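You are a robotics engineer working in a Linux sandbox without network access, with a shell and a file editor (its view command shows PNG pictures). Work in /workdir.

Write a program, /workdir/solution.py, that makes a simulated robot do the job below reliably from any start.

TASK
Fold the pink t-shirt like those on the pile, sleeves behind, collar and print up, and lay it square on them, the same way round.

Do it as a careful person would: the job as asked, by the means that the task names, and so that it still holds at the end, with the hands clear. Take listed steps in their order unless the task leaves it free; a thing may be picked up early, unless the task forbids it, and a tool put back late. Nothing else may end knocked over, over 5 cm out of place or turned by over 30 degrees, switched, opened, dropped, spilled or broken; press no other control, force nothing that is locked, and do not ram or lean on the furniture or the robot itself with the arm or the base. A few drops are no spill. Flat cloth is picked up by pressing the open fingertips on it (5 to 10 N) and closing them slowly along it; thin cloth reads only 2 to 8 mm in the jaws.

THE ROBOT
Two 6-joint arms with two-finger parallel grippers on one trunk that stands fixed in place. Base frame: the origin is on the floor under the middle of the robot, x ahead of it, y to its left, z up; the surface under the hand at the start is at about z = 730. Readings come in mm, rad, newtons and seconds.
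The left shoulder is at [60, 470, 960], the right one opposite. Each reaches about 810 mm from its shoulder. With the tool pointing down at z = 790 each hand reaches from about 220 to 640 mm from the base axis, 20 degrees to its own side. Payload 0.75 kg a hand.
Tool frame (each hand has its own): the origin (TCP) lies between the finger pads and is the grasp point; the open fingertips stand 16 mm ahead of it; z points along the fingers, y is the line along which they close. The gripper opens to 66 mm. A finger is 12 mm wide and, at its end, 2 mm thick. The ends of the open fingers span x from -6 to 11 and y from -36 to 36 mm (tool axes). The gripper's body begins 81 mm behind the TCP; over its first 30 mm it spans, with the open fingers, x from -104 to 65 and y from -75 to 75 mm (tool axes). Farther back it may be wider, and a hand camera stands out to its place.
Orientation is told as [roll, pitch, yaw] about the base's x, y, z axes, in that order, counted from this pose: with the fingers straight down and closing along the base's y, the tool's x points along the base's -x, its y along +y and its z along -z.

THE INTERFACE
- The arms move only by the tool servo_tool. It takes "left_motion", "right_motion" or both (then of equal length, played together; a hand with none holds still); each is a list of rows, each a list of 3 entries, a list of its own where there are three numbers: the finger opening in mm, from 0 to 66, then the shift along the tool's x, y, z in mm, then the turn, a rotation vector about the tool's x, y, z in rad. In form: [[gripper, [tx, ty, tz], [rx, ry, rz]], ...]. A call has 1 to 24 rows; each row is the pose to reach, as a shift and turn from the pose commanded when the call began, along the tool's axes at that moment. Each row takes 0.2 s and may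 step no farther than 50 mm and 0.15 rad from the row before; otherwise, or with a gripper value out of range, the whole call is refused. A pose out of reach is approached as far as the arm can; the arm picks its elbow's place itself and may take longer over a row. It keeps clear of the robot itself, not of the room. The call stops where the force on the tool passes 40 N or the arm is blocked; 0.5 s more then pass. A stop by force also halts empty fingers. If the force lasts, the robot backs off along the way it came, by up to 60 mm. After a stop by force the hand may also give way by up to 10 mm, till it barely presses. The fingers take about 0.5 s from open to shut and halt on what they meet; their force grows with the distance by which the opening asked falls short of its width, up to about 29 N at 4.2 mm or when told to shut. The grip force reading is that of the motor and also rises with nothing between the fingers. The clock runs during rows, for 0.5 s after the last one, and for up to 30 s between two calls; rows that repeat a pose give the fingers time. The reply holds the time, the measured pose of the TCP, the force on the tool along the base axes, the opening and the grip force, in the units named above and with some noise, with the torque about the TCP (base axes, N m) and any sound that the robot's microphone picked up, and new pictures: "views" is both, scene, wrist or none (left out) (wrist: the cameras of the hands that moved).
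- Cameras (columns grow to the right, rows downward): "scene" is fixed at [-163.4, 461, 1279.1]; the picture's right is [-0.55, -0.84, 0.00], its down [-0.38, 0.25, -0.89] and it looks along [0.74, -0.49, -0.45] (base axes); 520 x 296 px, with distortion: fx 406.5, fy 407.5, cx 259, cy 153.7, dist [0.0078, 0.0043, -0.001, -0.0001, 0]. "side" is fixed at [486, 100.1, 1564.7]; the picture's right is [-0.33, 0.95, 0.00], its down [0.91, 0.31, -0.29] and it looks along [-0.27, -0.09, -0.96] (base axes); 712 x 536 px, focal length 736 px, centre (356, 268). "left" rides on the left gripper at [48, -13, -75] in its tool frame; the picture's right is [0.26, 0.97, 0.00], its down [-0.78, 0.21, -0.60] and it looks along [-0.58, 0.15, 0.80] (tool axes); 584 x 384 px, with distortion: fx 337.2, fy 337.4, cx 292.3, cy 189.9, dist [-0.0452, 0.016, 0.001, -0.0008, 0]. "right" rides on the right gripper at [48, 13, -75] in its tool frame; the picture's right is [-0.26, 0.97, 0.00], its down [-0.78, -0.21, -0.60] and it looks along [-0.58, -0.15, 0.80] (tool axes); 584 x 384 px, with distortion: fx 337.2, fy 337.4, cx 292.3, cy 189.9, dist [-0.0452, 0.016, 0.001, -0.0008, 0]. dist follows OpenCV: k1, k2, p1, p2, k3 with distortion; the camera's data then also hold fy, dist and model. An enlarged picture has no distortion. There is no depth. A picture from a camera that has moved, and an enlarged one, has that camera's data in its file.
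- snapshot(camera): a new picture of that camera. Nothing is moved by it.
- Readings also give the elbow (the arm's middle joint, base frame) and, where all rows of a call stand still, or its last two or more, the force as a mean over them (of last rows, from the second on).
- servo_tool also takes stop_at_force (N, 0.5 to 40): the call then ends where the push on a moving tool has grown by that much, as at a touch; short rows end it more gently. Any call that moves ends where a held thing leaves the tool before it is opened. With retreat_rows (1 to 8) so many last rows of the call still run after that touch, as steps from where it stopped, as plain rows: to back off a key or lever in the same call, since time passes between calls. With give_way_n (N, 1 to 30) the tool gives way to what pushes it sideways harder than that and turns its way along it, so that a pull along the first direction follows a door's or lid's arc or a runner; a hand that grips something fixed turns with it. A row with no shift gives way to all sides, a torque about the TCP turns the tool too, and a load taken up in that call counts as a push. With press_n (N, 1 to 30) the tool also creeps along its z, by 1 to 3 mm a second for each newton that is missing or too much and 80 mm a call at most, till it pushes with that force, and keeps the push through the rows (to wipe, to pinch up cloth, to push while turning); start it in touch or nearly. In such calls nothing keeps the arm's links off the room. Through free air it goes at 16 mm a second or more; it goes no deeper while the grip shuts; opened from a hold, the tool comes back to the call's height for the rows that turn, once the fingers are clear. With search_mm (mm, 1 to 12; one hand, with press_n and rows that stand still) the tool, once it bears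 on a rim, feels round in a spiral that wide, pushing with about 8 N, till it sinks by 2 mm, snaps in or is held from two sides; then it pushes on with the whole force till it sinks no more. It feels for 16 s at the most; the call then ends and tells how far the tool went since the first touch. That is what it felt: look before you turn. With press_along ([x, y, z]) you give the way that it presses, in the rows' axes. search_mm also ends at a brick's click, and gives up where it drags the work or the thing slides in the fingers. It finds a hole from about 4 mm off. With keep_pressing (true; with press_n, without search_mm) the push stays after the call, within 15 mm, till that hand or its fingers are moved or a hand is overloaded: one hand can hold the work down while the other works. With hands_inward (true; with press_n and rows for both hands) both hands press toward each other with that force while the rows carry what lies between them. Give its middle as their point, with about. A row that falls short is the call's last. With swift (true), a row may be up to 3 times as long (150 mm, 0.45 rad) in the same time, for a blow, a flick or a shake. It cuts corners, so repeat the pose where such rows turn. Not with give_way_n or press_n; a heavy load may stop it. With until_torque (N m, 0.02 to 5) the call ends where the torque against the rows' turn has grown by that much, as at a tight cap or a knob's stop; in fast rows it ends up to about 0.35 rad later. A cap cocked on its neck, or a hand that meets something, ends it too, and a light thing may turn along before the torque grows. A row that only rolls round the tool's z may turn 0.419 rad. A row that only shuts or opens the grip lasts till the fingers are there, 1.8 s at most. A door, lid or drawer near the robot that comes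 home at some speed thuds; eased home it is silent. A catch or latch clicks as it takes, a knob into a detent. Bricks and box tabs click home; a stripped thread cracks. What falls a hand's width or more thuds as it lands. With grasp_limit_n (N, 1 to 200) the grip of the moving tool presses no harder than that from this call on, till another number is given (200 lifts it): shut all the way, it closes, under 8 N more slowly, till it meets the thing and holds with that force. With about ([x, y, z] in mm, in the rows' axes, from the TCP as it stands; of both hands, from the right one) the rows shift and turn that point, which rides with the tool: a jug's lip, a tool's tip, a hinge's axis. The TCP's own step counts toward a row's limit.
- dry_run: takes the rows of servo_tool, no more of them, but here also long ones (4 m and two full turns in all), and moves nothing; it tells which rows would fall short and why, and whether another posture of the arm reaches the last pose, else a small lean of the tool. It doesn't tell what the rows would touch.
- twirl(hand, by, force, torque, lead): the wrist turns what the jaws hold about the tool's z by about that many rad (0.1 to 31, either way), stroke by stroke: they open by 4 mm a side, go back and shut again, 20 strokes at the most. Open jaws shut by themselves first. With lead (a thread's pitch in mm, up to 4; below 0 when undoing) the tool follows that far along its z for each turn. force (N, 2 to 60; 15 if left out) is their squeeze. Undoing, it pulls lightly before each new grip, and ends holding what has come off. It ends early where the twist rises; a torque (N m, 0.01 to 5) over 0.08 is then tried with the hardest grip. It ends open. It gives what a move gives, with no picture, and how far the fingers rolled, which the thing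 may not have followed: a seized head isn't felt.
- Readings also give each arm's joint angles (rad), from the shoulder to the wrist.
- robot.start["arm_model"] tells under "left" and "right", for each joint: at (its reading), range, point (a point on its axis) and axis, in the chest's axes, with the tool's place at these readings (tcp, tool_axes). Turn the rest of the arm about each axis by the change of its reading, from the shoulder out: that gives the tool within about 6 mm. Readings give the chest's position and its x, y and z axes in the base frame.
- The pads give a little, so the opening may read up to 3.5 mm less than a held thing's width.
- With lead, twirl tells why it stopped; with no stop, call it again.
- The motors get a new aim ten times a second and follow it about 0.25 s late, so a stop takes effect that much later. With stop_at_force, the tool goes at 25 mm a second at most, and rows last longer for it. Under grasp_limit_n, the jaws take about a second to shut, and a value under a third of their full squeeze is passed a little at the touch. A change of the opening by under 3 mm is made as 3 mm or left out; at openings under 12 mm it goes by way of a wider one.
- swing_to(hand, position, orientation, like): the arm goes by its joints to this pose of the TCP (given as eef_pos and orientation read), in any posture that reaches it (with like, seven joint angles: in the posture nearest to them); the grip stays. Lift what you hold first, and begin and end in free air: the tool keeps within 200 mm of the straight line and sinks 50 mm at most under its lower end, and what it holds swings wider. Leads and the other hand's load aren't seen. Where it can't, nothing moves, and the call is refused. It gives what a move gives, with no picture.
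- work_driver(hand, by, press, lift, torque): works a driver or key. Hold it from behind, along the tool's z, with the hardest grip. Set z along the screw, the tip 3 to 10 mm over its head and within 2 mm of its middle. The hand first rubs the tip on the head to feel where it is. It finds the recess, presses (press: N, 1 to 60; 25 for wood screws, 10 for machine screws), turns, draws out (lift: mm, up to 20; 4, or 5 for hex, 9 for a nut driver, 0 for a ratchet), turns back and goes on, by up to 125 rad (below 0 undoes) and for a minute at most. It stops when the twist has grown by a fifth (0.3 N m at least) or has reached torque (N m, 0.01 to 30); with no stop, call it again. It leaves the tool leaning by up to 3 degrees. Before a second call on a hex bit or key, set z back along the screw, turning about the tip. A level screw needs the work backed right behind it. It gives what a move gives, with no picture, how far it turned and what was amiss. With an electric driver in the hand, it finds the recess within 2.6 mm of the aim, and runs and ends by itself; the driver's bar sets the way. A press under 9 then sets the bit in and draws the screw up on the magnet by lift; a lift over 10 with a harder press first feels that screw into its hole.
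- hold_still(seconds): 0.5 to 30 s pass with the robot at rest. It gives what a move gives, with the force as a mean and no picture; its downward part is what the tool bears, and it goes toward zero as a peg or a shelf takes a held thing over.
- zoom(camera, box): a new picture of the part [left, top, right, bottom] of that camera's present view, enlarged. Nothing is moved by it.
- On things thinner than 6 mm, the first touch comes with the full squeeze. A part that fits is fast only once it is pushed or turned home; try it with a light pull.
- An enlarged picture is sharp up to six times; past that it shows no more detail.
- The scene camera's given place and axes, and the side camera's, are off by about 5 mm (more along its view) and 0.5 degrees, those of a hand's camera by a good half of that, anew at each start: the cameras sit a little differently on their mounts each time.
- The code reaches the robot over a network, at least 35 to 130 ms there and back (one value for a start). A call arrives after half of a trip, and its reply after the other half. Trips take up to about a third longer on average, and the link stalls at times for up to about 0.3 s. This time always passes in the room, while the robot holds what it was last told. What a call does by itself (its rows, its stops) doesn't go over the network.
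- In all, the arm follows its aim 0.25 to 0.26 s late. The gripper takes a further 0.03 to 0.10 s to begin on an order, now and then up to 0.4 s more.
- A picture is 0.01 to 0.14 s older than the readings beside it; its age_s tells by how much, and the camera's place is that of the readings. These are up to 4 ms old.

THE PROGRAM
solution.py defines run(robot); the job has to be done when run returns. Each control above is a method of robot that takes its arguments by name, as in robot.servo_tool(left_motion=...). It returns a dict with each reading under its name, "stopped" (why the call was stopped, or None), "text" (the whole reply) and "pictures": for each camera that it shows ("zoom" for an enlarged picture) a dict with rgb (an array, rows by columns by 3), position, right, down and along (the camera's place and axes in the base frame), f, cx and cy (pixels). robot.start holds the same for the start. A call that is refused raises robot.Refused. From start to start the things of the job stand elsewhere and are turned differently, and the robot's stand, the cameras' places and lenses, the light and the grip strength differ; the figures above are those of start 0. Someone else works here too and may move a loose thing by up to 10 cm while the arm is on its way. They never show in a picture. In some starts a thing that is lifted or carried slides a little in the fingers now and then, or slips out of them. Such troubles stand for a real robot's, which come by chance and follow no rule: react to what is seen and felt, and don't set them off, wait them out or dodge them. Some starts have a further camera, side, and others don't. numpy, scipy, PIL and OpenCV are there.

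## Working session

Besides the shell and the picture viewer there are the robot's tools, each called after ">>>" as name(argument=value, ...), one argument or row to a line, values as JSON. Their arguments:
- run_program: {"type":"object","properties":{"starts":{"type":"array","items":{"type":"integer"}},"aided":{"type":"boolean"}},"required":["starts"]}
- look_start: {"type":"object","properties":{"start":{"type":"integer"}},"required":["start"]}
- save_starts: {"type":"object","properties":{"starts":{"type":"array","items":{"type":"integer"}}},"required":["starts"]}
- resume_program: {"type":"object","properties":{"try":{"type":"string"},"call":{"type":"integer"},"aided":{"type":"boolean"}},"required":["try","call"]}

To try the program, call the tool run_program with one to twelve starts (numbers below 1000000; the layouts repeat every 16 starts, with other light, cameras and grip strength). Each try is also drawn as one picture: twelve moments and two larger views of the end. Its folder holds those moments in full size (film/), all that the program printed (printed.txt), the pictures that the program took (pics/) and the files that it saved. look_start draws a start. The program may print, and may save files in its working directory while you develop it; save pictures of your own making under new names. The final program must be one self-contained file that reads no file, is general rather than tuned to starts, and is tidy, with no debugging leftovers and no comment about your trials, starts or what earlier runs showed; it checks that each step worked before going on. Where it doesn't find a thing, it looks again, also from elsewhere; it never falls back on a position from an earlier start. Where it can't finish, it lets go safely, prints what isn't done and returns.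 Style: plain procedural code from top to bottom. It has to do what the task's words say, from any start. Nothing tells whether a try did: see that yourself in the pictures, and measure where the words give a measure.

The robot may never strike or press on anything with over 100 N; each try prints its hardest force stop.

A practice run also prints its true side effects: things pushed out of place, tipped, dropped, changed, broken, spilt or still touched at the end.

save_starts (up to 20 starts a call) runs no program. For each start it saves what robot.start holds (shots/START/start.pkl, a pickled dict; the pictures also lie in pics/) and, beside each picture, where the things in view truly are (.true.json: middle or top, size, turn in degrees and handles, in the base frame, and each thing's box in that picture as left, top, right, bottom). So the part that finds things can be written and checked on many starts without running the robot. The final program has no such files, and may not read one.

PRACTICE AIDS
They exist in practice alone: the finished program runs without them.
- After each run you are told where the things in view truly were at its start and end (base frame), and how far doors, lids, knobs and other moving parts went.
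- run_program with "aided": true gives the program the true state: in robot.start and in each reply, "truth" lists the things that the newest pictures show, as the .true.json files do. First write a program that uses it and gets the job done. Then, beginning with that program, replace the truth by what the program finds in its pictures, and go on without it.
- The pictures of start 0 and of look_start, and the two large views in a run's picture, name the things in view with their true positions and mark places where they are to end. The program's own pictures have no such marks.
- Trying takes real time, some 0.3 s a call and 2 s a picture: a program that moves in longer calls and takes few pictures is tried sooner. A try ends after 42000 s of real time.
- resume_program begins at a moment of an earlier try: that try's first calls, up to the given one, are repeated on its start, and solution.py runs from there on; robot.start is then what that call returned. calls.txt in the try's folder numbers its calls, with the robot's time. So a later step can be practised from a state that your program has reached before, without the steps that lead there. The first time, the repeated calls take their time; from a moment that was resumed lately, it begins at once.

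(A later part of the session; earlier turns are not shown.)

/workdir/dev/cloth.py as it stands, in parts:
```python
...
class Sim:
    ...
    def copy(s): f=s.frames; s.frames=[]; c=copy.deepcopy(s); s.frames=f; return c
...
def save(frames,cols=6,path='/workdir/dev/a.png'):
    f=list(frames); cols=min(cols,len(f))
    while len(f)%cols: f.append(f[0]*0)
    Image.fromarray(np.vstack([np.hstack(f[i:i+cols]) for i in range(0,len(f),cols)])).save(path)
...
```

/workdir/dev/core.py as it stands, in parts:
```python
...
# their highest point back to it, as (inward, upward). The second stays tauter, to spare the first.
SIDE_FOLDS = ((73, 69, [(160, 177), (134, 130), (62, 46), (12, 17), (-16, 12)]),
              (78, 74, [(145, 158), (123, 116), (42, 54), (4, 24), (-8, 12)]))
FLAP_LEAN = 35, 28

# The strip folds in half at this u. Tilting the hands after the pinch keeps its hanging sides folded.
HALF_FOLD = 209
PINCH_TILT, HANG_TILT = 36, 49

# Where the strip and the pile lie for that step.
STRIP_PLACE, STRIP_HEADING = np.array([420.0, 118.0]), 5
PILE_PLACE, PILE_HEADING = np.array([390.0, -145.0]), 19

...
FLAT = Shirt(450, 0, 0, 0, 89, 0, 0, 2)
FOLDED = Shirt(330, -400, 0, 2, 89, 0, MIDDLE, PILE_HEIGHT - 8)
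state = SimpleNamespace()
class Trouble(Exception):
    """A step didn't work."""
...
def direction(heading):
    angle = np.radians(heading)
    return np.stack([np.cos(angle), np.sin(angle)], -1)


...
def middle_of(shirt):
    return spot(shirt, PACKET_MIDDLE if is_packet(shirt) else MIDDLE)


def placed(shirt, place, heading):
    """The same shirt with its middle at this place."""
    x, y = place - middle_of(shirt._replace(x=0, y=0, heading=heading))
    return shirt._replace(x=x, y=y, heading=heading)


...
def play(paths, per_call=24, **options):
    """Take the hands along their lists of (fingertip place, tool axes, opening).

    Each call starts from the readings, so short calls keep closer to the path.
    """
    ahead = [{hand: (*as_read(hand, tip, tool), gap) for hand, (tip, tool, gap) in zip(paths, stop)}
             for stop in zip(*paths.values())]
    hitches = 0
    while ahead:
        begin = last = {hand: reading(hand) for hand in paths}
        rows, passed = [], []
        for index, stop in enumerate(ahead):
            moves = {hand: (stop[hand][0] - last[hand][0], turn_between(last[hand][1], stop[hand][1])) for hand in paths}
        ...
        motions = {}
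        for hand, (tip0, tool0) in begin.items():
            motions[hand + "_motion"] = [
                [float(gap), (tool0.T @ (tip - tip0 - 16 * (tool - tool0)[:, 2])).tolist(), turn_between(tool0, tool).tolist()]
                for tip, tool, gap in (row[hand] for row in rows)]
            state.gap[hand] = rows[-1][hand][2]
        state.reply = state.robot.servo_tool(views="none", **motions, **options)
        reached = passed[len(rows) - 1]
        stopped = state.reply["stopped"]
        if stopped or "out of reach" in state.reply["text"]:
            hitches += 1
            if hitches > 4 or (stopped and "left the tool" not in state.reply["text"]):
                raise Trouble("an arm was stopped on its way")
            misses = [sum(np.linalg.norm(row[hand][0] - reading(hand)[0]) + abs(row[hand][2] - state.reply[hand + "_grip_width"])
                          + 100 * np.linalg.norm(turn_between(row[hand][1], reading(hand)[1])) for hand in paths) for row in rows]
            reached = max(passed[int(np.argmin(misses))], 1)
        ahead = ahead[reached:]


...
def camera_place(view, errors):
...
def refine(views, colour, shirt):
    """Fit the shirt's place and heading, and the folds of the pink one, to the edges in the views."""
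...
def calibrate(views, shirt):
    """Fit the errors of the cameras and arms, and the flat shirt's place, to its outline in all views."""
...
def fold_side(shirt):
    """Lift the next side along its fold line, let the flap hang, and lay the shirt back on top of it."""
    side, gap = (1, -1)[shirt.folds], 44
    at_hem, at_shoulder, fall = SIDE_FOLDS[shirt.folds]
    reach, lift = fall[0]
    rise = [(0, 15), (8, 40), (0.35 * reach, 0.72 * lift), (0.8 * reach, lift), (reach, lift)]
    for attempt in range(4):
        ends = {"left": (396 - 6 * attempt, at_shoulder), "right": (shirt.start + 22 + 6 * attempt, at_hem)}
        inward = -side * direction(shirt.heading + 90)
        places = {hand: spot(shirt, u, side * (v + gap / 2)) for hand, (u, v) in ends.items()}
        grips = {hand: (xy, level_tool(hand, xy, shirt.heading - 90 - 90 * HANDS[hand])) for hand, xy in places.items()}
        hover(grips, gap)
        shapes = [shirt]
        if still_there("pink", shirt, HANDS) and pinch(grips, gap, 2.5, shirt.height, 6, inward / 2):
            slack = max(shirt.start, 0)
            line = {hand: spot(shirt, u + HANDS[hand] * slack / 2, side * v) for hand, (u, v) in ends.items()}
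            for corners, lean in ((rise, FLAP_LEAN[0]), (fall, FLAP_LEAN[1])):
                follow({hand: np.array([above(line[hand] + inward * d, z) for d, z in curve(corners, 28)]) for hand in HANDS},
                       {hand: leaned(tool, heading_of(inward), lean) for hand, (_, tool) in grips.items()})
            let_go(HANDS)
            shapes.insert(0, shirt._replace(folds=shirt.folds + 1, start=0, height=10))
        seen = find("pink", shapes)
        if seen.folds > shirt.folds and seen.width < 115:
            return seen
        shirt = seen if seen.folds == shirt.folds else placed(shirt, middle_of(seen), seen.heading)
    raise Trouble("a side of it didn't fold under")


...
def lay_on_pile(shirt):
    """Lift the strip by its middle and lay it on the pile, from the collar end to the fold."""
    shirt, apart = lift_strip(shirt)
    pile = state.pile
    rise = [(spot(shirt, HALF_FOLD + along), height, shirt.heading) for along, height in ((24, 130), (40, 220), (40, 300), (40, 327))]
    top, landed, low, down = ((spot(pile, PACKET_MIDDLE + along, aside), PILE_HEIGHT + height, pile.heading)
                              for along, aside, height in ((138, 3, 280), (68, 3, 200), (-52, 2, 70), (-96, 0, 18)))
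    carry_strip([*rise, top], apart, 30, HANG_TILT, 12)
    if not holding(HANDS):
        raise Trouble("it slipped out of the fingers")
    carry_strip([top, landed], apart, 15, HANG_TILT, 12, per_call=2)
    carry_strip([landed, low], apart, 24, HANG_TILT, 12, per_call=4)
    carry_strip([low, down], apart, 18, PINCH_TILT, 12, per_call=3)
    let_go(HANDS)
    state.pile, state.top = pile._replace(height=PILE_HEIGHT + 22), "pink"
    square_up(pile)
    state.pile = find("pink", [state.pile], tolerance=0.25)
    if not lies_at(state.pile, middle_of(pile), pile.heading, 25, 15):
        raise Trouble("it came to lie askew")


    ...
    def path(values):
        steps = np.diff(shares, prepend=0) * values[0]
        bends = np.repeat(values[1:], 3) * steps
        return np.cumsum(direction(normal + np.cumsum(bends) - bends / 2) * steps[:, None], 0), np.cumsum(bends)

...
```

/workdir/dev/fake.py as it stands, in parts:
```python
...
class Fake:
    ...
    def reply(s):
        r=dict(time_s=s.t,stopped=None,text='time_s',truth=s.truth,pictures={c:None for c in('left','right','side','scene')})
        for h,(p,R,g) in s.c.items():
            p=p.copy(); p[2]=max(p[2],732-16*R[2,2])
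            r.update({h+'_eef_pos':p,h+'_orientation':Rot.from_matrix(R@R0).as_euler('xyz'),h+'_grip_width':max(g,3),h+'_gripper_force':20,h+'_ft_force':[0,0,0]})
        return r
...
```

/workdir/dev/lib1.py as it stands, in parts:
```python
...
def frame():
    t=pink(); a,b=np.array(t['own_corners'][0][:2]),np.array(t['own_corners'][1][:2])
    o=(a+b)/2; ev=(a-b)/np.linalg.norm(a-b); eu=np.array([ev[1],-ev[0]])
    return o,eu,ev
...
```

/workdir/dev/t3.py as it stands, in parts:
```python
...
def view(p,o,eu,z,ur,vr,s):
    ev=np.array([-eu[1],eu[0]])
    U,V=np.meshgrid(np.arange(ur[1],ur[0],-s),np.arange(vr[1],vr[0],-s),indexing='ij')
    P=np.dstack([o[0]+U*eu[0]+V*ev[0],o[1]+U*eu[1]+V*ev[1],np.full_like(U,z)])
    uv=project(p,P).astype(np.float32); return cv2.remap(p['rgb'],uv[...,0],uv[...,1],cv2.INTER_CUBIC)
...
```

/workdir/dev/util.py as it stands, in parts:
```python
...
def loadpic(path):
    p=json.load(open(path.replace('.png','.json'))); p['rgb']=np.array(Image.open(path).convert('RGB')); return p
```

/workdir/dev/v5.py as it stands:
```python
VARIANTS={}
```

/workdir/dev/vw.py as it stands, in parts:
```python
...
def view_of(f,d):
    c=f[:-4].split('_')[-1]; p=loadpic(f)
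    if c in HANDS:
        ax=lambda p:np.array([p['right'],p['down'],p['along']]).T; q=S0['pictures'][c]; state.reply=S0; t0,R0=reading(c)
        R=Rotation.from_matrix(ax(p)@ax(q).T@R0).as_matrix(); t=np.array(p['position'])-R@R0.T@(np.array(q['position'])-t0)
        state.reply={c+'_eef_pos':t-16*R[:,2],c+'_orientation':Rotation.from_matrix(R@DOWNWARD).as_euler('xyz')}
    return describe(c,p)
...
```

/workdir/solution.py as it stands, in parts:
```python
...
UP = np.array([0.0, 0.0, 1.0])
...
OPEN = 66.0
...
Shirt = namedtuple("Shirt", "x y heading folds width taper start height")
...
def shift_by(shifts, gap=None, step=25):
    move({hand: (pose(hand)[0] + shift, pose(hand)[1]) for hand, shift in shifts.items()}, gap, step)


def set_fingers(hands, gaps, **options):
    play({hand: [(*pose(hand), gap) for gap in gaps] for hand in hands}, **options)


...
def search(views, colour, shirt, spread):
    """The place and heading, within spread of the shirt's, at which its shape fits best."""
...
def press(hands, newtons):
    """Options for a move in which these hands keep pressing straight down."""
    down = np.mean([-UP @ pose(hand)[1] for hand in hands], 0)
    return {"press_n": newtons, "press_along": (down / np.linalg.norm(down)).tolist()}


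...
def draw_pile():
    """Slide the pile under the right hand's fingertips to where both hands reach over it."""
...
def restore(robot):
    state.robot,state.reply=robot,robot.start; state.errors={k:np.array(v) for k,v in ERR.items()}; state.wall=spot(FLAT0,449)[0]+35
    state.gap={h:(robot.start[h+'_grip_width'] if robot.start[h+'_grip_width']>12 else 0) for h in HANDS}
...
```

```bash
cd /workdir/dev && cat me.py; cat rs.py; cat vw.py; cat ov.py; cat util.py | head -60
```

```text
# me.py RUN[,RUN..] [stage[:n]] -> packet measures in the pile's frame from the side camera; a.png with upright views
import sys,glob,re,json,numpy as np,cv2
from util import *
from scipy import ndimage
def frames(d,stage):
    L=open(d+'/log.txt').read().split('\n'); fs=[f for f in sorted(glob.glob(d+'/pics/*_side.png')) if '/000_' not in f]
    T=[i for i,l in enumerate(L) if ' TRUE ' in l and 'green' not in l]; g=None
    for k,i in enumerate(T):
        if 'TRUE green' in L[i+1]: v=L[i+1].split(); g=np.array(json.loads(v[3])[:2],float),float(v[4])+90
        w=L[i].split()
        if re.fullmatch(stage,w[2]) and k<len(fs) and g: yield w[2],fs[k],g,np.array(json.loads(w[3]),float),int(w[5])
def measure(f,g,C,top,z=786):
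    p=loadpic(f); a=np.radians(g[1]); E=np.array([[np.cos(a),np.sin(a)],[-np.sin(a),np.cos(a)]])
    U,V=np.meshgrid(np.arange(150,-151,-1.),np.arange(150,-151,-1.),indexing='ij'); P=np.dstack([g[0]+np.dstack([U,V])@E,0*U+z])-p['position']
    D=P@p['along']; X,Y=p['f']*(P@p['right'])/D+p['cx'],p['f']*(P@p['down'])/D+p['cy']
    im=cv2.remap(np.array(p['rgb'],np.uint8),X.astype('f4'),Y.astype('f4'),cv2.INTER_LINEAR); ok=im.sum(2)>0
    r=cv2.GaussianBlur(im.astype('f4'),(0,0),1)+4; red,yel=np.log(r[...,0]/r[...,1]),np.log(r[...,1]/r[...,2]); rim=ok&((abs(U)>142)|(abs(V)>142))
    red-=np.median(red[rim]); yel-=np.median(yel[rim]); m=((red-1.3*np.maximum(yel-.04,0)>.15) if z>780 else (red<-.1))&ok
    lab,n=ndimage.label(m); m=ndimage.binary_fill_holes(lab==(1+np.argmax(np.bincount(lab.ravel())[1:]) if n else 0)); cut=(ndimage.binary_dilation(m,iterations=3)&~ok).any()
    rows=[i for i in range(301) if m[i].sum()>120]; Lf=np.array([V[i][m[i]].max() for i in rows]); Rt=np.array([V[i][m[i]].min() for i in rows]); W=Lf-Rt
    near,far=U[m].min(),U[m].max(); bw=Lf.max()-Rt.min(); n=(C[4,:2]-g[0])@E.T
    txt='size %3.0fx%3.0f w %3.0f/%3.0f/%3.0f edges L%+3.0f R%+3.0f N%+3.0f F%+3.0f out %2.0f,%2.0f fill %.2f neck %3.0f,%3.0f h%d%s'%(bw,far-near,W[-30],np.median(W),W.max(),Lf.max()-94.5,-Rt.min()-94.5,-near-114.5,far-114.5,Lf.max()-np.median(Lf),np.median(Rt)-Rt.min(),m.sum()/bw/(far-near),*n,top-772,' CUT'*int(cut))
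    for k,col in((0,(0,0,255)),(25,(255,0,0))): cv2.rectangle(im,(int(55.5-k),int(35.5-k)),(int(244.5+k),int(264.5+k)),col,1)
    return txt,im
if __name__=='__main__':
    stage,*nth=(sys.argv[2] if len(sys.argv)>2 else 'stand_clear:0').split(':'); ims=[]
    for run in sys.argv[1].split(','):
        for d in sorted(glob.glob(f'/workdir/runs/{run}*'),key=lambda d:int(d.split('start')[1])):
            F=list(frames(d,stage)); F=[F[int(nth[0])]] if nth and F else F
            for tag,f,g,C,top in F:
                t,im=measure(f,g,C,top); nm=d.split('/')[-1].replace('start',''); note=open(d+'/printed.txt').readline().strip().replace("'",'').split('{')[-1][:-1].replace(' ','').replace('_TILT','')[:44]
                print(nm,'' if nth else tag,t,note); cv2.putText(im,nm+' '+('' if nth else tag),(3,296),0,.42,(200,0,0)); ims.append(im)
    c=min(6,len(ims))
    while len(ims)%c: ims.append(ims[0]*0)
    Image.fromarray(np.vstack([np.hstack(ims[i:i+c]) for i in range(0,len(ims),c)])).save('/workdir/dev/a.png')
# rs.py RUN_start -> python literals of the calibration and last estimates, for resumed experiments
import sys,glob,re,json,numpy as np,core
from core import *
from util import loadpic,shot
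def literals(run):
    d='/workdir/runs/'+run; L=open(d+'/log.txt').read().split('\n')
    e=[l for l in L if 'ERRORS ' in l]
    if e: errors=e[0].split('ERRORS ')[1]
    else:
        s0=shot(int(run.split('start')[1])); state.errors={"left": np.zeros(15), "right": np.zeros(15), "scene": np.zeros(6)}; V=[]
        for f in [f for f in sorted(glob.glob(d+'/pics/*.png')) if '/000_' not in f][3:10]:
            c=f[:-4].split('_')[-1]; p=loadpic(f)
            if c in HANDS:
                ax=lambda p:np.array([p['right'],p['down'],p['along']]).T; q=s0['pictures'][c]; state.reply=s0; t0,R0=reading(c)
                R=Rotation.from_matrix(ax(p)@ax(q).T@R0).as_matrix(); t=np.array(p['position'])-R@R0.T@(np.array(q['position'])-t0)
                state.reply={c+'_eef_pos':t-16*R[:,2],c+'_orientation':Rotation.from_matrix(R@DOWNWARD).as_euler('xyz')}
            V.append(describe(c,p))
        S=Shirt(*map(int,re.search(r'survey \(\) -> S\(([^)]*)',' '.join(L))[1].split(','))); print('#',calibrate(V,S)[:3],S[:3],file=sys.stderr)
        errors=str({k:np.round(v,5).tolist() for k,v in state.errors.items()})
    g=lambda n,k=-1:'Shirt(%s)'%re.findall(r'\d '+n+r' \([^\n]*-> S\(([^)]*)\)','\n'.join(L))[k]
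    return f"ERR={errors}\nFLAT0={g('survey')}\nSTRIP={g('slide_shirt')}\nPILE={g('draw_pile')}\nHOME={g('find_pile')}\n"
if __name__=='__main__': print(literals(sys.argv[1]))
# views rebuilt from a run's saved pictures
import sys,glob,re,json,numpy as np,core
from core import *
from util import loadpic,shot
S0=shot(0)
def view_of(f,d):
    c=f[:-4].split('_')[-1]; p=loadpic(f)
    if c in HANDS:
        ax=lambda p:np.array([p['right'],p['down'],p['along']]).T; q=S0['pictures'][c]; state.reply=S0; t0,R0=reading(c)
        R=Rotation.from_matrix(ax(p)@ax(q).T@R0).as_matrix(); t=np.array(p['position'])-R@R0.T@(np.array(q['position'])-t0)
        state.reply={c+'_eef_pos':t-16*R[:,2],c+'_orientation':Rotation.from_matrix(R@DOWNWARD).as_euler('xyz')}
    return describe(c,p)
def setup(d):
    L=open(d+'/log.txt').read(); state.errors={k:np.array(v) for k,v in eval(re.search(r'ERRORS (.*)',L)[1]).items()}; state.wall=700
    return L,(lambda n,k=-1:Shirt(*map(int,re.findall(r'\d '+n+r' \([^\n]*-> S\(([^)]*)\)',L)[k].split(','))))
def before_stage(d,L,stage,n):
    T=[l.split()[2] for l in L.split('\n') if ' TRUE ' in l and 'green' not in l]; fs=[f for f in sorted(glob.glob(d+'/pics/*.png')) if '/000_' not in f]
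    sd=[i for i,f in enumerate(fs) if f.endswith('_side.png')]; k=sd[T.index(stage)]
    return fs[k-n:k]
from vw import *
from me import frames,measure
for run in sys.argv[1].split(','):
  for d in sorted(glob.glob(f'../runs/{run}_*'),key=lambda d:int(d.split('start')[1])):
    L,g=setup(d); pile=g('draw_pile')
    try: fs=before_stage(d,L,'lay_on_pile',3)
    except Exception: continue
    V=[view_of(f,d) for f in fs]
    u,v=np.meshgrid(np.arange(245,430,20),np.arange(-140,141,2),indexing='ij'); seen=evidence(V,'pink',PILE_HEIGHT+14)
    P=(spot(pile,u,v)-GRID[0,0])/CELL; m=ndimage.map_coordinates(seen,[P[...,0],P[...,1]],order=1)>0
    Lf=np.where(m,v,0).max(1); Rt=-np.where(m,v,0).min(1)
    F=list(frames(d,'stand_clear'))[:1]; t=measure(*F[0][1:])[0] if F else ''
    print(d[-11:].replace('start',''),'L',*['%3d'%x for x in Lf],' R',*['%3d'%x for x in Rt],'|',t[5:48])
import pickle,json,numpy as np,cv2
from PIL import Image
def project(p,P):
    d=np.asarray(P,float)-np.asarray(p['position'])
    z=d@np.asarray(p['along']); x=d@np.asarray(p['right'])/z; y=d@np.asarray(p['down'])/z
    if 'dist' in p and p['dist'] is not None:
        k1,k2,p1,p2,k3=p['dist']; r2=np.minimum(x*x+y*y,3); g=1+k1*r2+k2*r2*r2+k3*r2**3
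        x,y=x*g+2*p1*x*y+p2*(r2+2*x*x),y*g+p1*(r2+2*y*y)+2*p2*x*y
    u=p['f']*x+p['cx']; v=p.get('fy',p['f'])*y+p['cy']
    u=np.where(z>1,u,-1e4)
    return np.stack([u,v],-1)
def topview(p,z=732,xr=(100,850),yr=(-900,600),s=1.0):
    xs=np.arange(xr[1],xr[0],-s); ys=np.arange(yr[1],yr[0],-s)
    X,Y=np.meshgrid(xs,ys,indexing='ij')
    uv=project(p,np.stack([X,Y,np.full_like(X,z)],-1)).astype(np.float32)
    return cv2.remap(p['rgb'],uv[...,0],uv[...,1],cv2.INTER_LINEAR)
def grid(im,xr,yr,s,step=100):
    im=im.copy()
    for x in range(int(np.ceil(xr[0]/step)*step),int(xr[1]),step):
        r=int((xr[1]-x)/s); cv2.line(im,(0,r),(im.shape[1],r),(0,0,255),1); cv2.putText(im,str(x),(2,r-2),0,0.4,(0,0,255))
    for y in range(int(np.ceil(yr[0]/step)*step),int(yr[1]),step):
        c=int((yr[1]-y)/s); cv2.line(im,(c,0),(c,im.shape[0]),(0,0,255),1); cv2.putText(im,str(y),(c+2,12),0,0.4,(0,0,255))
    return im
def shot(i): return pickle.load(open(f'/workdir/shots/{i}/start.pkl','rb'))
def loadpic(path):
    p=json.load(open(path.replace('.png','.json'))); p['rgb']=np.array(Image.open(path).convert('RGB')); return p
```

```bash
cd /workdir/dev && python3 - <<'E'
s=open('core.py').read()
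def rep(a,b):
    global s
    assert s.count(a)==1,a
    s=s.replace(a,b)
rep('''SIDE_FOLDS = ((73, 69, [(160, 177), (134, 130), (62, 46), (12, 17), (-16, 12)]),
              (78, 74, [(145, 158), (123, 116), (42, 54), (4, 24), (-8, 12)]))
FLAP_LEAN = 35, 28
''','''SIDE_FOLDS = ((68, 68, [(148, 163), (126, 121), (62, 46), (12, 17), (-16, 12)]),
              (74, 75, [(145, 158), (123, 116), (42, 54), (4, 24), (-8, 12)]))

# The fingers lean inward on the way up and down, which keeps the hanging flap from curling.
RISE_LEAN, FALL_LEAN = 35, 28
''')
rep('((rise, FLAP_LEAN[0]), (fall, FLAP_LEAN[1]))','((rise, RISE_LEAN), (fall, FALL_LEAN))')
rep('''PINCH_TILT, HANG_TILT = 36, 49
''','''PINCH_TILT, HANG_TILT = 36, 49

# That fold's way down onto the pile, from the middle of its top, as (toward the collar, to the left, upward).
LANDING = ((143, 3, 280), (73, 3, 200), (-47, 2, 70), (-97, 0, 18))
''')
rep('''                              for along, aside, height in ((138, 3, 280), (68, 3, 200), (-52, 2, 70), (-96, 0, 18)))''','''                              for along, aside, height in LANDING)''')
rep('''# Where the strip and the pile lie for that step.''','''# Where the strip and the pile lie for that step.''')
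rep('''    Each call starts from the readings, so short calls keep closer to the path.
''','''    Each call starts from the readings, so short calls keep closer to the path. A pose out of
    reach, cloth that slips or a hard touch while pressing may interrupt it a few times.
''')
rep('''        stopped = state.reply["stopped"]
        if stopped or "out of reach" in state.reply["text"]:
            hitches += 1
            if hitches > 4 or (stopped and "left the tool" not in state.reply["text"]):
                raise Trouble("an arm was stopped on its way")
''','''        if state.reply["stopped"] or "out of reach" in state.reply["text"]:
            struck = state.reply["stopped"] and "left the tool" not in state.reply["text"]
            hitches += 2 if struck else 1
            if hitches > 4 or (struck and "press_n" not in options):
                raise Trouble("an arm was stopped on its way")
''')
open('core.py','w').write(s)
E
cat core.py tail.py v5.py > ../solution.py; ls ../runs/050_start126/film; grep -n "press_n\|97 \|96 " ../runs/050_start126/calls.txt | head; cat mk.sh; python3 -m pyflakes core.py
```

```text
00_0s.png
01_8s.png
02_9s.png
03_26s.png
04_33s.png
05_47s.png
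06_52s.png
07_61s.png
08_73s.png
09_86s.png
10_94s.png
11_104s.png
96:96 97.4 s servo_tool
97:97 98.8 s servo_tool
#!/bin/bash
# mk.sh RUN_startN xfile "dict(...)" : builds a resume program
[ -f st_$1.py ] || python3 rs.py $1 > st_$1.py
(cat core.py tail.py st_$1.py $2; echo "V=$3"; echo "globals().update(V); VARIANTS={k:V for k in range(-1,16)}") > ../solution.py
python3.13: No module named pyflakes
```

```bash
cd /workdir/dev && python3 - <<'E'
import re
L=open('../runs/050_start126/log.txt').read()
g=lambda n,k=-1:'Shirt(%s)'%re.findall(r'\d '+n+r' \([^\n]*-> S\(([^)]*)\)',L)[k]
open('st_050_start126.py','w').write(f"ERR={re.search('ERRORS (.*)',L)[1]}\nFLAT0={g('survey')}\nSTRIP={g('slide_shirt')}\nHOME={g('find_pile')}\n")
open('xp.py','w').write('''
def resumed(robot):
    restore(robot); state.pile=state.home=HOME; state.top='green'
    set_fingers(['right'],[OPEN]*3,**press(['right'],9))
    shift_by({"right": 70 * UP}, step=35)
    draw_pile()
''')
E
./mk.sh 050_start126 xp.py "{}"; tail -12 ../solution.py
```

```text
ERR={'left': [-0.03806, 3.6978, 0.06826, -0.00413, 0.00098, 0.00073, 3.11465, 1.72172, -0.60361, 0.00465, -0.00292, -0.00787, -0.01109, 0.02845, 0.05528], 'right': [-0.33419, -2.33799, 1.01297, -0.00061, 0.00107, 0.00061, -1.68542, 3.11228, -2.57152, 0.01793, 0.00485, -0.01113, -0.05515, -0.01701, -0.04834], 'scene': [-1.09475, -3.96902, -1.75617, 0.0057, 0.00163, -0.01266]}
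FLAT0=Shirt(442,-33,-2,0,89,0,0,2)
STRIP=Shirt(431,117,9,2,83,-13,0,10)
HOME=Shirt(276,-432,-9,2,89,0,225,34)

def resumed(robot):
    restore(robot); state.pile=state.home=HOME; state.top='green'
    set_fingers(['right'],[OPEN]*3,**press(['right'],9))
    shift_by({"right": 70 * UP}, step=35)
    draw_pile()
V={}
globals().update(V); VARIANTS={k:V for k in range(-1,16)}
```

>>> resume_program(
  try="050_start126",
  call=96,
  aided=true,
)

```text
start 126: the program ran to its end; ended at 115 s after 15 calls; force stops 1, the hardest at 40 N; side effects: shirt pile was pushed out of place; picture: runs/051_start126/film.png
truly, at the start (base frame, mm): stencilled pink t-shirt middle [449.0, -34.0, 732.0], its own corners (two of the hem, then the upper outer ends) [[225.0, 142.0, 732.0], [211.0, -191.0, 732.0], [553.0, -291.0, 733.0], [574.0, 213.0, 733.0]], the middle of its top edge [652.0, -43.0, 732.0], 100% lying open; folded green t-shirt middle [383.0, -454.0, 761.0], turned -99.0 degrees; folded yellow t-shirt middle [393.0, -457.0, 740.0], turned -101.0 degrees
truly, at the end (base frame, mm): stencilled pink t-shirt middle [433.0, 117.0, 738.0], its own corners (two of the hem, then the upper outer ends) [[198.0, 126.0, 732.0], [212.0, 44.0, 732.0], [547.0, 164.0, 737.0], [544.0, 162.0, 731.0]], the middle of its top edge [628.0, 142.0, 732.0], 50% lying open; folded green t-shirt middle [389.0, -149.0, 761.0], turned -73.0 degrees; folded yellow t-shirt middle [398.0, -139.0, 740.0], turned -75.0 degrees
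L 9 {}
t 114.6
```

```bash
cd /workdir/dev && cut -c1-230 ../runs/051_start126/log.txt | head -14; cp core.py ../solution.py; cp core.py core_052.py; python3 -c "import ast;ast.parse(open('../solution.py').read())"; wc ../solution.py
```

```text
 98.8     . 3 P l[368,239,1065]w65.9/0F[-1,1,-2] r[388,-452,766]w65.9/0F[0,0,2] stopped in row 3 (right hand): the force on the tool passed its limit at 40 N (the readings are from after the stop); the commanded pose is now the me
 99.7     . 2 P l[368,239,1065]w65.9/0F[0,1,-1] r[388,-452,765]w65.9/0F[-2,0,7] None ['stops so far: 1, the hardest at 40 N']
101.0     . 3  l[368,239,1065]w65.9/0F[-2,2,-2] r[382,-453,825]w65.9/0F[0,0,-4] None ['stops so far: 1, the hardest at 40 N']
102.0     . 2  l[368,239,1065]w65.9/0F[0,2,0] r[386,-451,842]w65.9/0F[0,0,-4] None ['stops so far: 1, the hardest at 40 N']
102.0 agreement ((),green,S(276,-432,-9,2,89,0,225,34),15) -> (0.87,0.00)
103.3     . 2  l[368,239,1065]w65.9/0F[0,2,-1] r[394,-448,806]w65.9/0F[0,0,3] None ['stops so far: 1, the hardest at 40 N']
104.3     . 2  l[368,239,1065]w65.9/0F[-2,1,-1] r[387,-449,781]w65.9/0F[0,0,2] None ['stops so far: 1, the hardest at 40 N']
105.5     . 3 P l[368,238,1065]w65.9/0F[-1,1,0] r[387,-448,769]w65.9/0F[1,0,2] None ['stops so far: 1, the hardest at 40 N']
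106.7     . 3 P l[368,238,1065]w65.9/0F[0,1,0] r[387,-448,765]w65.5/0F[0,-2,11] None ['stops so far: 1, the hardest at 40 N']
111.1     . 19 P l[368,238,1065]w65.9/0F[0,2,0] r[394,-142,765]w65.5/0F[-2,-4,5] None ['stops so far: 1, the hardest at 40 N']
112.3     . 3  l[368,238,1065]w65.9/0F[0,1,-1] r[386,-140,815]w65.9/0F[0,0,-3] None ['stops so far: 1, the hardest at 40 N']
114.6     . 8  l[368,238,1065]w65.9/0F[-1,1,-1] r[340,-210,1088]w65.9/0F[1,0,-3] None ['stops so far: 1, the hardest at 40 N']
114.6 search ((),green,S(284,-181,19,2,89,0,225,34),45) -> S(285,-185,19,2,89,0,225,34)
114.6 refine ((),green,S(285,-185,19,2,89,0,225,34)) -> S(283,-180,17,2,89,0,225,34)
  892  5702 44050 ../solution.py
```

>>> run_program(
  starts=[130,131,132,133,134,135,136,137,138,139,140,141],
  aided=false,
)

```text
start 130: the program ran to its end; ended at 194 s after 158 calls; force stops 0; side effects: none; picture: runs/052_start130/film.png
truly, at the start (base frame, mm): stencilled pink t-shirt middle [446.0, -35.0, 732.0], its own corners (two of the hem, then the upper outer ends) [[213.0, 130.0, 732.0], [216.0, -203.0, 732.0], [563.0, -286.0, 733.0], [559.0, 218.0, 733.0]], the middle of its top edge [649.0, -33.0, 732.0], 100% lying open; folded green t-shirt middle [422.0, -545.0, 761.0], turned -60.0 degrees; folded yellow t-shirt middle [428.0, -540.0, 740.0], turned -62.0 degrees
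truly, at the end (base frame, mm): stencilled pink t-shirt middle [399.0, -551.0, 785.0], its own corners (two of the hem, then the upper outer ends) [[415.0, -482.0, 773.0], [474.0, -553.0, 781.0], [433.0, -477.0, 785.0], [463.0, -520.0, 773.0]], the middle of its top edge [505.0, -482.0, 776.0], 31% lying open; folded green t-shirt middle [414.0, -546.0, 761.0], turned -51.0 degrees; folded yellow t-shirt middle [420.0, -541.0, 740.0], turned -55.0 degrees

start 131: the program ran to its end; ended at 184 s after 143 calls; force stops 0; side effects: none; picture: runs/052_start131/film.png
truly, at the start (base frame, mm): stencilled pink t-shirt middle [424.0, 12.0, 732.0], its own corners (two of the hem, then the upper outer ends) [[192.0, 177.0, 732.0], [193.0, -156.0, 732.0], [540.0, -240.0, 733.0], [537.0, 265.0, 733.0]], the middle of its top edge [627.0, 13.0, 732.0], 100% lying open; folded green t-shirt middle [439.0, -446.0, 761.0], turned -109.0 degrees; folded yellow t-shirt middle [449.0, -443.0, 740.0], turned -112.0 degrees
truly, at the end (base frame, mm): stencilled pink t-shirt middle [425.0, -441.0, 786.0], its own corners (two of the hem, then the upper outer ends) [[522.0, -422.0, 776.0], [476.0, -519.0, 776.0], [496.0, -401.0, 793.0], [468.0, -447.0, 776.0]], the middle of its top edge [540.0, -484.0, 778.0], 28% lying open; folded green t-shirt middle [445.0, -449.0, 761.0], turned -107.0 degrees; folded yellow t-shirt middle [455.0, -447.0, 740.0], turned -111.0 degrees

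start 132: the program ran to its end; ended at 184 s after 143 calls; force stops 0; side effects: none; picture: runs/052_start132/film.png
truly, at the start (base frame, mm): stencilled pink t-shirt middle [428.0, 103.0, 732.0], its own corners (two of the hem, then the upper outer ends) [[196.0, 269.0, 732.0], [197.0, -64.0, 732.0], [544.0, -149.0, 733.0], [542.0, 356.0, 733.0]], the middle of its top edge [631.0, 104.0, 732.0], 100% lying open; folded green t-shirt middle [378.0, -385.0, 761.0], turned -91.0 degrees; folded yellow t-shirt middle [388.0, -383.0, 740.0], turned -93.0 degrees
truly, at the end (base frame, mm): stencilled pink t-shirt middle [361.0, -387.0, 787.0], its own corners (two of the hem, then the upper outer ends) [[414.0, -351.0, 776.0], [420.0, -410.0, 779.0], [431.0, -350.0, 791.0], [434.0, -430.0, 773.0]], the middle of its top edge [484.0, -413.0, 772.0], 29% lying open; folded green t-shirt middle [369.0, -387.0, 761.0], turned -94.0 degrees; folded yellow t-shirt middle [379.0, -388.0, 740.0], turned -97.0 degrees; shut orange tin middle [308.0, -658.0, 740.0], turned -110.0 degrees

start 133: the program ran to its end; ended at 212 s after 162 calls; force stops 0; side effects: none; picture: runs/052_start133/film.png
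truly, at the start (base frame, mm): stencilled pink t-shirt middle [497.0, -88.0, 732.0], its own corners (two of the hem, then the upper outer ends) [[298.0, 116.0, 732.0], [240.0, -212.0, 732.0], [567.0, -356.0, 733.0], [653.0, 141.0, 733.0]], the middle of its top edge [697.0, -123.0, 732.0], 100% lying open; folded green t-shirt middle [502.0, -547.0, 761.0], turned -69.0 degrees; folded yellow t-shirt middle [511.0, -538.0, 740.0], turned -72.0 degrees
truly, at the end (base frame, mm): stencilled pink t-shirt middle [513.0, -535.0, 787.0], its own corners (two of the hem, then the upper outer ends) [[568.0, -440.0, 773.0], [583.0, -537.0, 776.0], [569.0, -484.0, 775.0], [580.0, -552.0, 792.0]], the middle of its top edge [615.0, -504.0, 773.0], 28% lying open; folded green t-shirt middle [521.0, -534.0, 761.0], turned -68.0 degrees; folded yellow t-shirt middle [531.0, -526.0, 740.0], turned -71.0 degrees

start 134: the program ran to its end; ended at 173 s after 141 calls; force stops 0; side effects: none; picture: runs/052_start134/film.png
truly, at the start (base frame, mm): stencilled pink t-shirt middle [465.0, 115.0, 732.0], its own corners (two of the hem, then the upper outer ends) [[226.0, 271.0, 732.0], [242.0, -62.0, 732.0], [592.0, -131.0, 733.0], [568.0, 373.0, 733.0]], the middle of its top edge [668.0, 125.0, 732.0], 100% lying open
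truly, at the end (base frame, mm): stencilled pink t-shirt middle [374.0, -385.0, 786.0], its own corners (two of the hem, then the upper outer ends) [[435.0, -372.0, 777.0], [407.0, -429.0, 786.0], [447.0, -379.0, 793.0], [429.0, -408.0, 772.0]], the middle of its top edge [501.0, -427.0, 771.0], 31% lying open; folded green t-shirt middle [387.0, -390.0, 761.0], turned -104.0 degrees; folded yellow t-shirt middle [398.0, -390.0, 740.0], turned -106.0 degrees; shut orange tin middle [308.0, -658.0, 740.0], turned -110.0 degrees

start 135: the program ran to its end; ended at 164 s after 137 calls; force stops 0; side effects: none; picture: runs/052_start135/film.png
truly, at the start (base frame, mm): stencilled pink t-shirt middle [463.0, 129.0, 732.0], its own corners (two of the hem, then the upper outer ends) [[204.0, 248.0, 732.0], [268.0, -79.0, 732.0], [624.0, -96.0, 732.0], [527.0, 399.0, 733.0]], the middle of its top edge [662.0, 169.0, 732.0], 100% lying open; folded green t-shirt middle [440.0, -347.0, 761.0], turned -86.0 degrees; folded yellow t-shirt middle [452.0, -340.0, 740.0], turned -89.0 degrees
truly, at the end (base frame, mm): stencilled pink t-shirt middle [428.0, -340.0, 789.0], its own corners (two of the hem, then the upper outer ends) [[488.0, -312.0, 773.0], [501.0, -329.0, 777.0], [479.0, -296.0, 804.0], [490.0, -345.0, 792.0]], the middle of its top edge [542.0, -343.0, 773.0], 25% lying open; folded green t-shirt middle [442.0, -337.0, 761.0], turned -86.0 degrees; folded yellow t-shirt middle [454.0, -332.0, 740.0], turned -89.0 degrees; shut orange tin middle [308.0, -608.0, 740.0], turned -110.0 degrees; shut green tin middle [357.0, -675.0, 740.0], turned -85.0 degrees; shut purple tin middle [250.0, -670.0, 740.0], turned -78.0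 degrees

start 136: the program ran to its end; ended at 179 s after 154 calls; force stops 0; side effects: none; picture: runs/052_start136/film.png
truly, at the start (base frame, mm): stencilled pink t-shirt middle [417.0, -122.0, 732.0], its own corners (two of the hem, then the upper outer ends) [[180.0, 37.0, 732.0], [191.0, -295.0, 732.0], [540.0, -370.0, 733.0], [522.0, 134.0, 732.0]], the middle of its top edge [620.0, -115.0, 732.0], 100% lying open; folded green t-shirt middle [430.0, -580.0, 761.0], turned -84.0 degrees; folded yellow t-shirt middle [442.0, -571.0, 740.0], turned -87.0 degrees
truly, at the end (base frame, mm): stencilled pink t-shirt middle [420.0, -574.0, 787.0], its own corners (two of the hem, then the upper outer ends) [[490.0, -528.0, 773.0], [497.0, -589.0, 783.0], [469.0, -552.0, 782.0], [471.0, -607.0, 786.0]], the middle of its top edge [540.0, -583.0, 776.0], 26% lying open; folded green t-shirt middle [447.0, -573.0, 761.0], turned -85.0 degrees; folded yellow t-shirt middle [459.0, -565.0, 740.0], turned -88.0 degrees

start 137: the program ran to its end; ended at 175 s after 141 calls; force stops 0; side effects: none; picture: runs/052_start137/film.png
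truly, at the start (base frame, mm): stencilled pink t-shirt middle [440.0, 121.0, 732.0], its own corners (two of the hem, then the upper outer ends) [[242.0, 326.0, 732.0], [183.0, -2.0, 732.0], [508.0, -148.0, 733.0], [598.0, 349.0, 733.0]], the middle of its top edge [640.0, 85.0, 732.0], 100% lying open; folded green t-shirt middle [495.0, -423.0, 761.0], turned -115.0 degrees
truly, at the end (base frame, mm): stencilled pink t-shirt middle [470.0, -417.0, 787.0], its own corners (two of the hem, then the upper outer ends) [[534.0, -390.0, 774.0], [533.0, -450.0, 775.0], [532.0, -386.0, 796.0], [532.0, -405.0, 773.0]], the middle of its top edge [578.0, -454.0, 776.0], 28% lying open; folded green t-shirt middle [486.0, -421.0, 761.0], turned -99.0 degrees; folded yellow t-shirt middle [496.0, -425.0, 740.0], turned -103.0 degrees; shut orange tin middle [308.0, -658.0, 740.0], turned -110.0 degrees

start 138: the program ran to its end; ended at 196 s after 163 calls; force stops 0; side effects: none; picture: runs/052_start138/film.png
truly, at the start (base frame, mm): stencilled pink t-shirt middle [424.0, 167.0, 732.0], its own corners (two of the hem, then the upper outer ends) [[194.0, 335.0, 732.0], [191.0, 2.0, 732.0], [537.0, -86.0, 733.0], [541.0, 418.0, 733.0]], the middle of its top edge [627.0, 166.0, 732.0], 100% lying open; folded green t-shirt middle [399.0, -294.0, 761.0], turned -107.0 degrees; folded yellow t-shirt middle [408.0, -292.0, 740.0], turned -110.0 degrees
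truly, at the end (base frame, mm): stencilled pink t-shirt middle [381.0, -295.0, 787.0], its own corners (two of the hem, then the upper outer ends) [[425.0, -278.0, 773.0], [419.0, -367.0, 778.0], [456.0, -290.0, 783.0], [467.0, -311.0, 773.0]], the middle of its top edge [469.0, -342.0, 773.0], 29% lying open; folded green t-shirt middle [384.0, -298.0, 761.0], turned -104.0 degrees; folded yellow t-shirt middle [394.0, -298.0, 740.0], turned -105.0 degrees; shut orange tin middle [308.0, -608.0, 740.0], turned -110.0 degrees; shut green tin middle [357.0, -675.0, 740.0], turned -85.0 degrees; shut purple tin middle [250.0, -670.0, 740.0], turned -78.0 degrees

start 139: the program ran to its end; ended at 195 s after 161 calls; force stops 0; side effects: none; picture: runs/052_start139/film.png
truly, at the start (base frame, mm): stencilled pink t-shirt middle [464.0, -64.0, 732.0], its own corners (two of the hem, then the upper outer ends) [[233.0, 103.0, 732.0], [232.0, -230.0, 732.0], [579.0, -316.0, 733.0], [579.0, 188.0, 733.0]], the middle of its top edge [667.0, -64.0, 732.0], 100% lying open; folded green t-shirt middle [453.0, -517.0, 761.0], turned -89.0 degrees; folded yellow t-shirt middle [463.0, -514.0, 740.0], turned -92.0 degrees
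truly, at the end (base frame, mm): stencilled pink t-shirt middle [458.0, -507.0, 787.0], its own corners (two of the hem, then the upper outer ends) [[552.0, -458.0, 776.0], [543.0, -543.0, 777.0], [523.0, -468.0, 791.0], [515.0, -542.0, 783.0]], the middle of its top edge [566.0, -512.0, 773.0], 26% lying open; folded green t-shirt middle [474.0, -507.0, 761.0], turned -88.0 degrees; folded yellow t-shirt middle [486.0, -503.0, 740.0], turned -91.0 degrees

start 140: the program ran to its end; ended at 208 s after 157 calls; force stops 0; side effects: none; picture: runs/052_start140/film.png
truly, at the start (base frame, mm): stencilled pink t-shirt middle [481.0, 138.0, 732.0], its own corners (two of the hem, then the upper outer ends) [[270.0, 330.0, 732.0], [232.0, -1.0, 732.0], [567.0, -125.0, 733.0], [623.0, 376.0, 733.0]], the middle of its top edge [683.0, 116.0, 732.0], 100% lying open
truly, at the end (base frame, mm): stencilled pink t-shirt middle [538.0, -375.0, 787.0], its own corners (two of the hem, then the upper outer ends) [[623.0, -352.0, 775.0], [599.0, -428.0, 774.0], [595.0, -330.0, 799.0], [575.0, -429.0, 788.0]], the middle of its top edge [657.0, -394.0, 776.0], 27% lying open; folded green t-shirt middle [557.0, -383.0, 761.0], turned -97.0 degrees; folded yellow t-shirt middle [556.0, -385.0, 740.0], turned -96.0 degrees; shut orange tin middle [358.0, -658.0, 740.0], turned -110.0 degrees; shut purple tin middle [300.0, -720.0, 740.0], turned -78.0 degrees

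start 141: the program ran to its end; ended at 190 s after 157 calls; force stops 0; side effects: none; picture: runs/052_start141/film.png
truly, at the start (base frame, mm): stencilled pink t-shirt middle [499.0, -105.0, 732.0], its own corners (two of the hem, then the upper outer ends) [[305.0, 103.0, 732.0], [239.0, -223.0, 732.0], [562.0, -375.0, 733.0], [661.0, 120.0, 733.0]], the middle of its top edge [698.0, -145.0, 732.0], 100% lying open; folded green t-shirt middle [474.0, -528.0, 761.0], turned -60.0 degrees; folded yellow t-shirt middle [480.0, -524.0, 740.0], turned -63.0 degrees
truly, at the end (base frame, mm): stencilled pink t-shirt middle [480.0, -514.0, 786.0], its own corners (two of the hem, then the upper outer ends) [[533.0, -470.0, 773.0], [550.0, -484.0, 779.0], [515.0, -446.0, 795.0], [558.0, -529.0, 791.0]], the middle of its top edge [584.0, -470.0, 773.0], 27% lying open; folded green t-shirt middle [498.0, -509.0, 761.0], turned -60.0 degrees; folded yellow t-shirt middle [505.0, -504.0, 740.0], turned -63.0 degrees
```

```bash
cd /workdir/dev && cat ../runs/052*/printed.txt | head; ls ../runs/052_start130 ../runs/052_start130/film; ls ../runs/052_start130/pics | grep png | tr '\n' ' '; cat > cm.py <<'E'
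# cm.py RUN [truth file] -> packet measures of a clean run from its own wrist pictures; a.png
import sys,os,pickle
from vw import *
from PIL import Image
from concurrent.futures import ProcessPoolExecutor
def plane(p,view,frame,z):
    U,V=np.meshgrid(np.arange(150,-151,-1.),np.arange(150,-151,-1.),indexing='ij')
    xy=np.array(frame[:2])+U[...,None]*direction(frame[2])+V[...,None]*direction(frame[2]+90)
    pos,ax=camera_place(view,state.errors); P=(np.dstack([xy,0*U+z])-pos)@ax@view.lens.T; X,Y=(P[...,0]/P[...,2]).astype('f4'),(P[...,1]/P[...,2]).astype('f4')
    rgb=cv2.undistort(np.array(p['rgb'],np.uint8),view.lens,np.array(p.get('dist',[0]*5),float))
    return cv2.remap(rgb,X,Y,cv2.INTER_LINEAR),cv2.remap(view.colours['pink'].astype('f4'),X,Y,cv2.INTER_LINEAR)>.5,U,V
def solid(m):
    lab,n=ndimage.label(ndimage.binary_closing(m,iterations=2)); return ndimage.binary_fill_holes(lab==(1+np.argmax(np.bincount(lab.ravel())[1:]) if n else 0))
def text(m,U,V):
    rows=[i for i in range(301) if m[i].sum()>120]
    if not rows: return 'no packet'
    Lf=np.array([V[i][m[i]].max() for i in rows]); Rt=np.array([V[i][m[i]].min() for i in rows]); W=Lf-Rt; near,far=U[m].min(),U[m].max(); bw=Lf.max()-Rt.min()
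    return 'size %3.0fx%3.0f w %3.0f/%3.0f edges L%+3.0f R%+3.0f N%+3.0f F%+3.0f out %2.0f,%2.0f'%(bw,far-near,W[-30],np.median(W),Lf.max()-94.5,-Rt.min()-94.5,-near-114.5,far-114.5,Lf.max()-np.median(Lf),np.median(Rt)-Rt.min())
def boxed(im,nm):
    im=im.copy()
    for k,col in((0,(0,0,255)),(25,(255,0,0))): cv2.rectangle(im,(int(55.5-k),int(35.5-k)),(int(244.5+k),int(264.5+k)),col,1)
    cv2.putText(im,nm,(3,296),0,.42,(200,0,0)); return im
def one(d):
    n=d.split('start')[1]; fs=[f for f in sorted(glob.glob(d+'/pics/*.png')) if '/000_' not in f]; cam=[f[:-4].split('_')[-1] for f in fs]
    state.wall=700; state.errors={"left": np.zeros(15), "right": np.zeros(15), "scene": np.zeros(6)}
    V=[view_of(f,d) for f in fs[:10]]; calibrate(V[3:],search(V[3:],'pink',search(V[:3],'pink',FLAT,45),12))
    high=lambda i:json.load(open(fs[i][:-4]+'.json'))['position'][2]>1020
    k=max(i for i in range(len(fs)-2) if cam[i:i+3]==['left','right','scene'] and high(i) and high(i+1))
    j=max(i for i in range(k) if cam[i]=='right' and high(i) and cam[i-1]!='left' and cam[i+1]!='scene')
    v=[view_of(fs[j],d)]; pile=refine(v,'green',search(v,'green',placed(FOLDED,PILE_PLACE,PILE_HEADING),45)); fr=(*middle_of(pile),pile.heading)
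    (a,ma,U,Vv),(b,mb,_,_)=[plane(loadpic(fs[i]),view_of(fs[i],d),fr,784) for i in(k,k+1)]
    m=solid(np.where(Vv>0,ma,mb)); t=text(m,U,Vv); ims=[boxed(np.where((Vv>0)[...,None],a,b),n+' laid')]
    if n in TRUTH:
        x,y,h=TRUTH[n]; i=max(i for i in range(len(fs)) if cam[i]=='right' and high(i))
        c,mc,_,_=plane(loadpic(fs[i]),view_of(fs[i],d),(x,y,h+90),786); t+=' | end '+text(solid(mc),U,Vv); ims.append(boxed(c,n+' end'))
    return n+' '+t,ims
TRUTH={}
if os.path.exists('truth.txt'):
    for l in open('truth.txt'): w=l.split(); TRUTH[w[0]]=tuple(map(float,w[1:]))
if __name__=='__main__':
    ds=[d for run in sys.argv[1].split(',') for d in sorted(glob.glob(f'/workdir/runs/{run}*'),key=lambda d:int(d.split('start')[1]))]
    with ProcessPoolExecutor(4) as ex: R=list(ex.map(one,ds))
    for t,_ in R: print(t)
    ims=[i for _,x in R for i in x]; c=6
    while len(ims)%c: ims.append(ims[0]*0)
    Image.fromarray(np.vstack([np.hstack(ims[i:i+c]) for i in range(0,len(ims),c)])).save('a.png')
E
cat > truth.txt <<'E'
130 414 -546 -51
131 445 -449 -107
132 369 -387 -94
133 521 -534 -68
134 387 -390 -104
135 442 -337 -86
136 447 -573 -85
137 486 -421 -99
138 384 -298 -104
139 474 -507 -88
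140 557 -383 -97
141 498 -509 -60
E
rm -f a.png; time OMP_NUM_THREADS=1 python3 cm.py 052
```

```text
../runs/052_start130:
calls.txt
film
film.png
pics
printed.txt
solution.py

../runs/052_start130/film:
00_0s.png
01_7s.png
02_23s.png
03_36s.png
04_51s.png
05_68s.png
06_85s.png
07_105s.png
08_120s.png
09_145s.png
10_171s.png
11_194s.png
000_left.png 000_right.png 000_scene.png 000_side.png 001_left.png 002_right.png 003_scene.png 005_left.png 006_right.png 008_left.png 009_right.png 012_left.png 013_right.png 014_scene.png 015_right.png 016_scene.png 018_right.png 021_left.png 022_right.png 023_scene.png 032_left.png 033_right.png 034_scene.png 036_left.png 037_right.png 038_scene.png 051_left.png 052_right.png 054_scene.png 056_left.png 057_right.png 058_scene.png 074_left.png 075_right.png 076_scene.png 078_left.png 079_right.png 080_scene.png 089_left.png 090_right.png 091_scene.png 093_right.png 094_scene.png 103_right.png 106_right.png 107_scene.png 108_left.png 109_right.png 110_scene.png 144_left.png 145_right.png 146_scene.png 160_right.png 169_right.png 178_right.png 130 size 218x247 w 166/195 edges L+30 R -0 N+14 F +4 out 19, 4 | end size 209x252 w 173/195 edges L+20 R +0 N+12 F+12 out 10, 4
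131 size 195x238 w 179/179 edges L +4 R +2 N+12 F -2 out  7, 9 | end size 190x235 w 180/180 edges L +0 R +0 N+12 F -6 out  8, 3
132 size 210x248 w 172/185 edges L+10 R+10 N +6 F+14 out 14,14 | end size 200x247 w 171/181 edges L +6 R +6 N +4 F+14 out 12, 9
133 size 220x226 w 170/195 edges L+24 R +8 N +4 F -8 out 16,11 | end size 210x225 w 169/192 edges L+18 R +4 N -4 F +0 out 13, 6
134 size 209x250 w 175/182 edges L+14 R +6 N +8 F+12 out 20, 7 | end size 199x252 w 169/185 edges L +2 R +8 N+12 F+10 out 10, 4
135 size 182x233 w 162/170 edges L-10 R +4 N +2 F +2 out  6, 8 | end size 179x229 w 163/168 edges L-12 R +2 N+10 F-10 out  7, 6
136 size 198x231 w 168/174 edges L +6 R +2 N+14 F-12 out 11,11 | end size 191x228 w 171/174 edges L +4 R -2 N+12 F-14 out  9, 2
137 size 205x236 w 176/194 edges L +6 R+10 N +8 F -2 out  6, 7 | end size 196x234 w 173/188 edges L +0 R +6 N+16 F-10 out  5, 5
138 size 225x234 w 165/176 edges L+20 R+16 N +0 F +4 out 27,19 | end size 218x237 w 167/186 edges L+18 R+10 N -4 F+12 out 19,13
139 size 205x218 w 170/182 edges L +6 R+10 N +4 F-14 out  9,14 | end size 199x218 w 169/179 edges L +8 R +2 N -0 F-10 out 12, 8
140 size 189x234 w 166/174 edges L +2 R -2 N +6 F -0 out  8, 9 | end size 184x232 w 169/178 edges L +4 R-10 N +0 F +2 out  5, 2
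141 size 194x228 w 164/175 edges L +0 R +4 N +8 F-10 out  7,10 | end size 191x228 w 165/171 edges L +4 R -2 N+12 F-14 out  9,11
real	0m7.344s
user	0m12.474s
sys	0m0.325s
```

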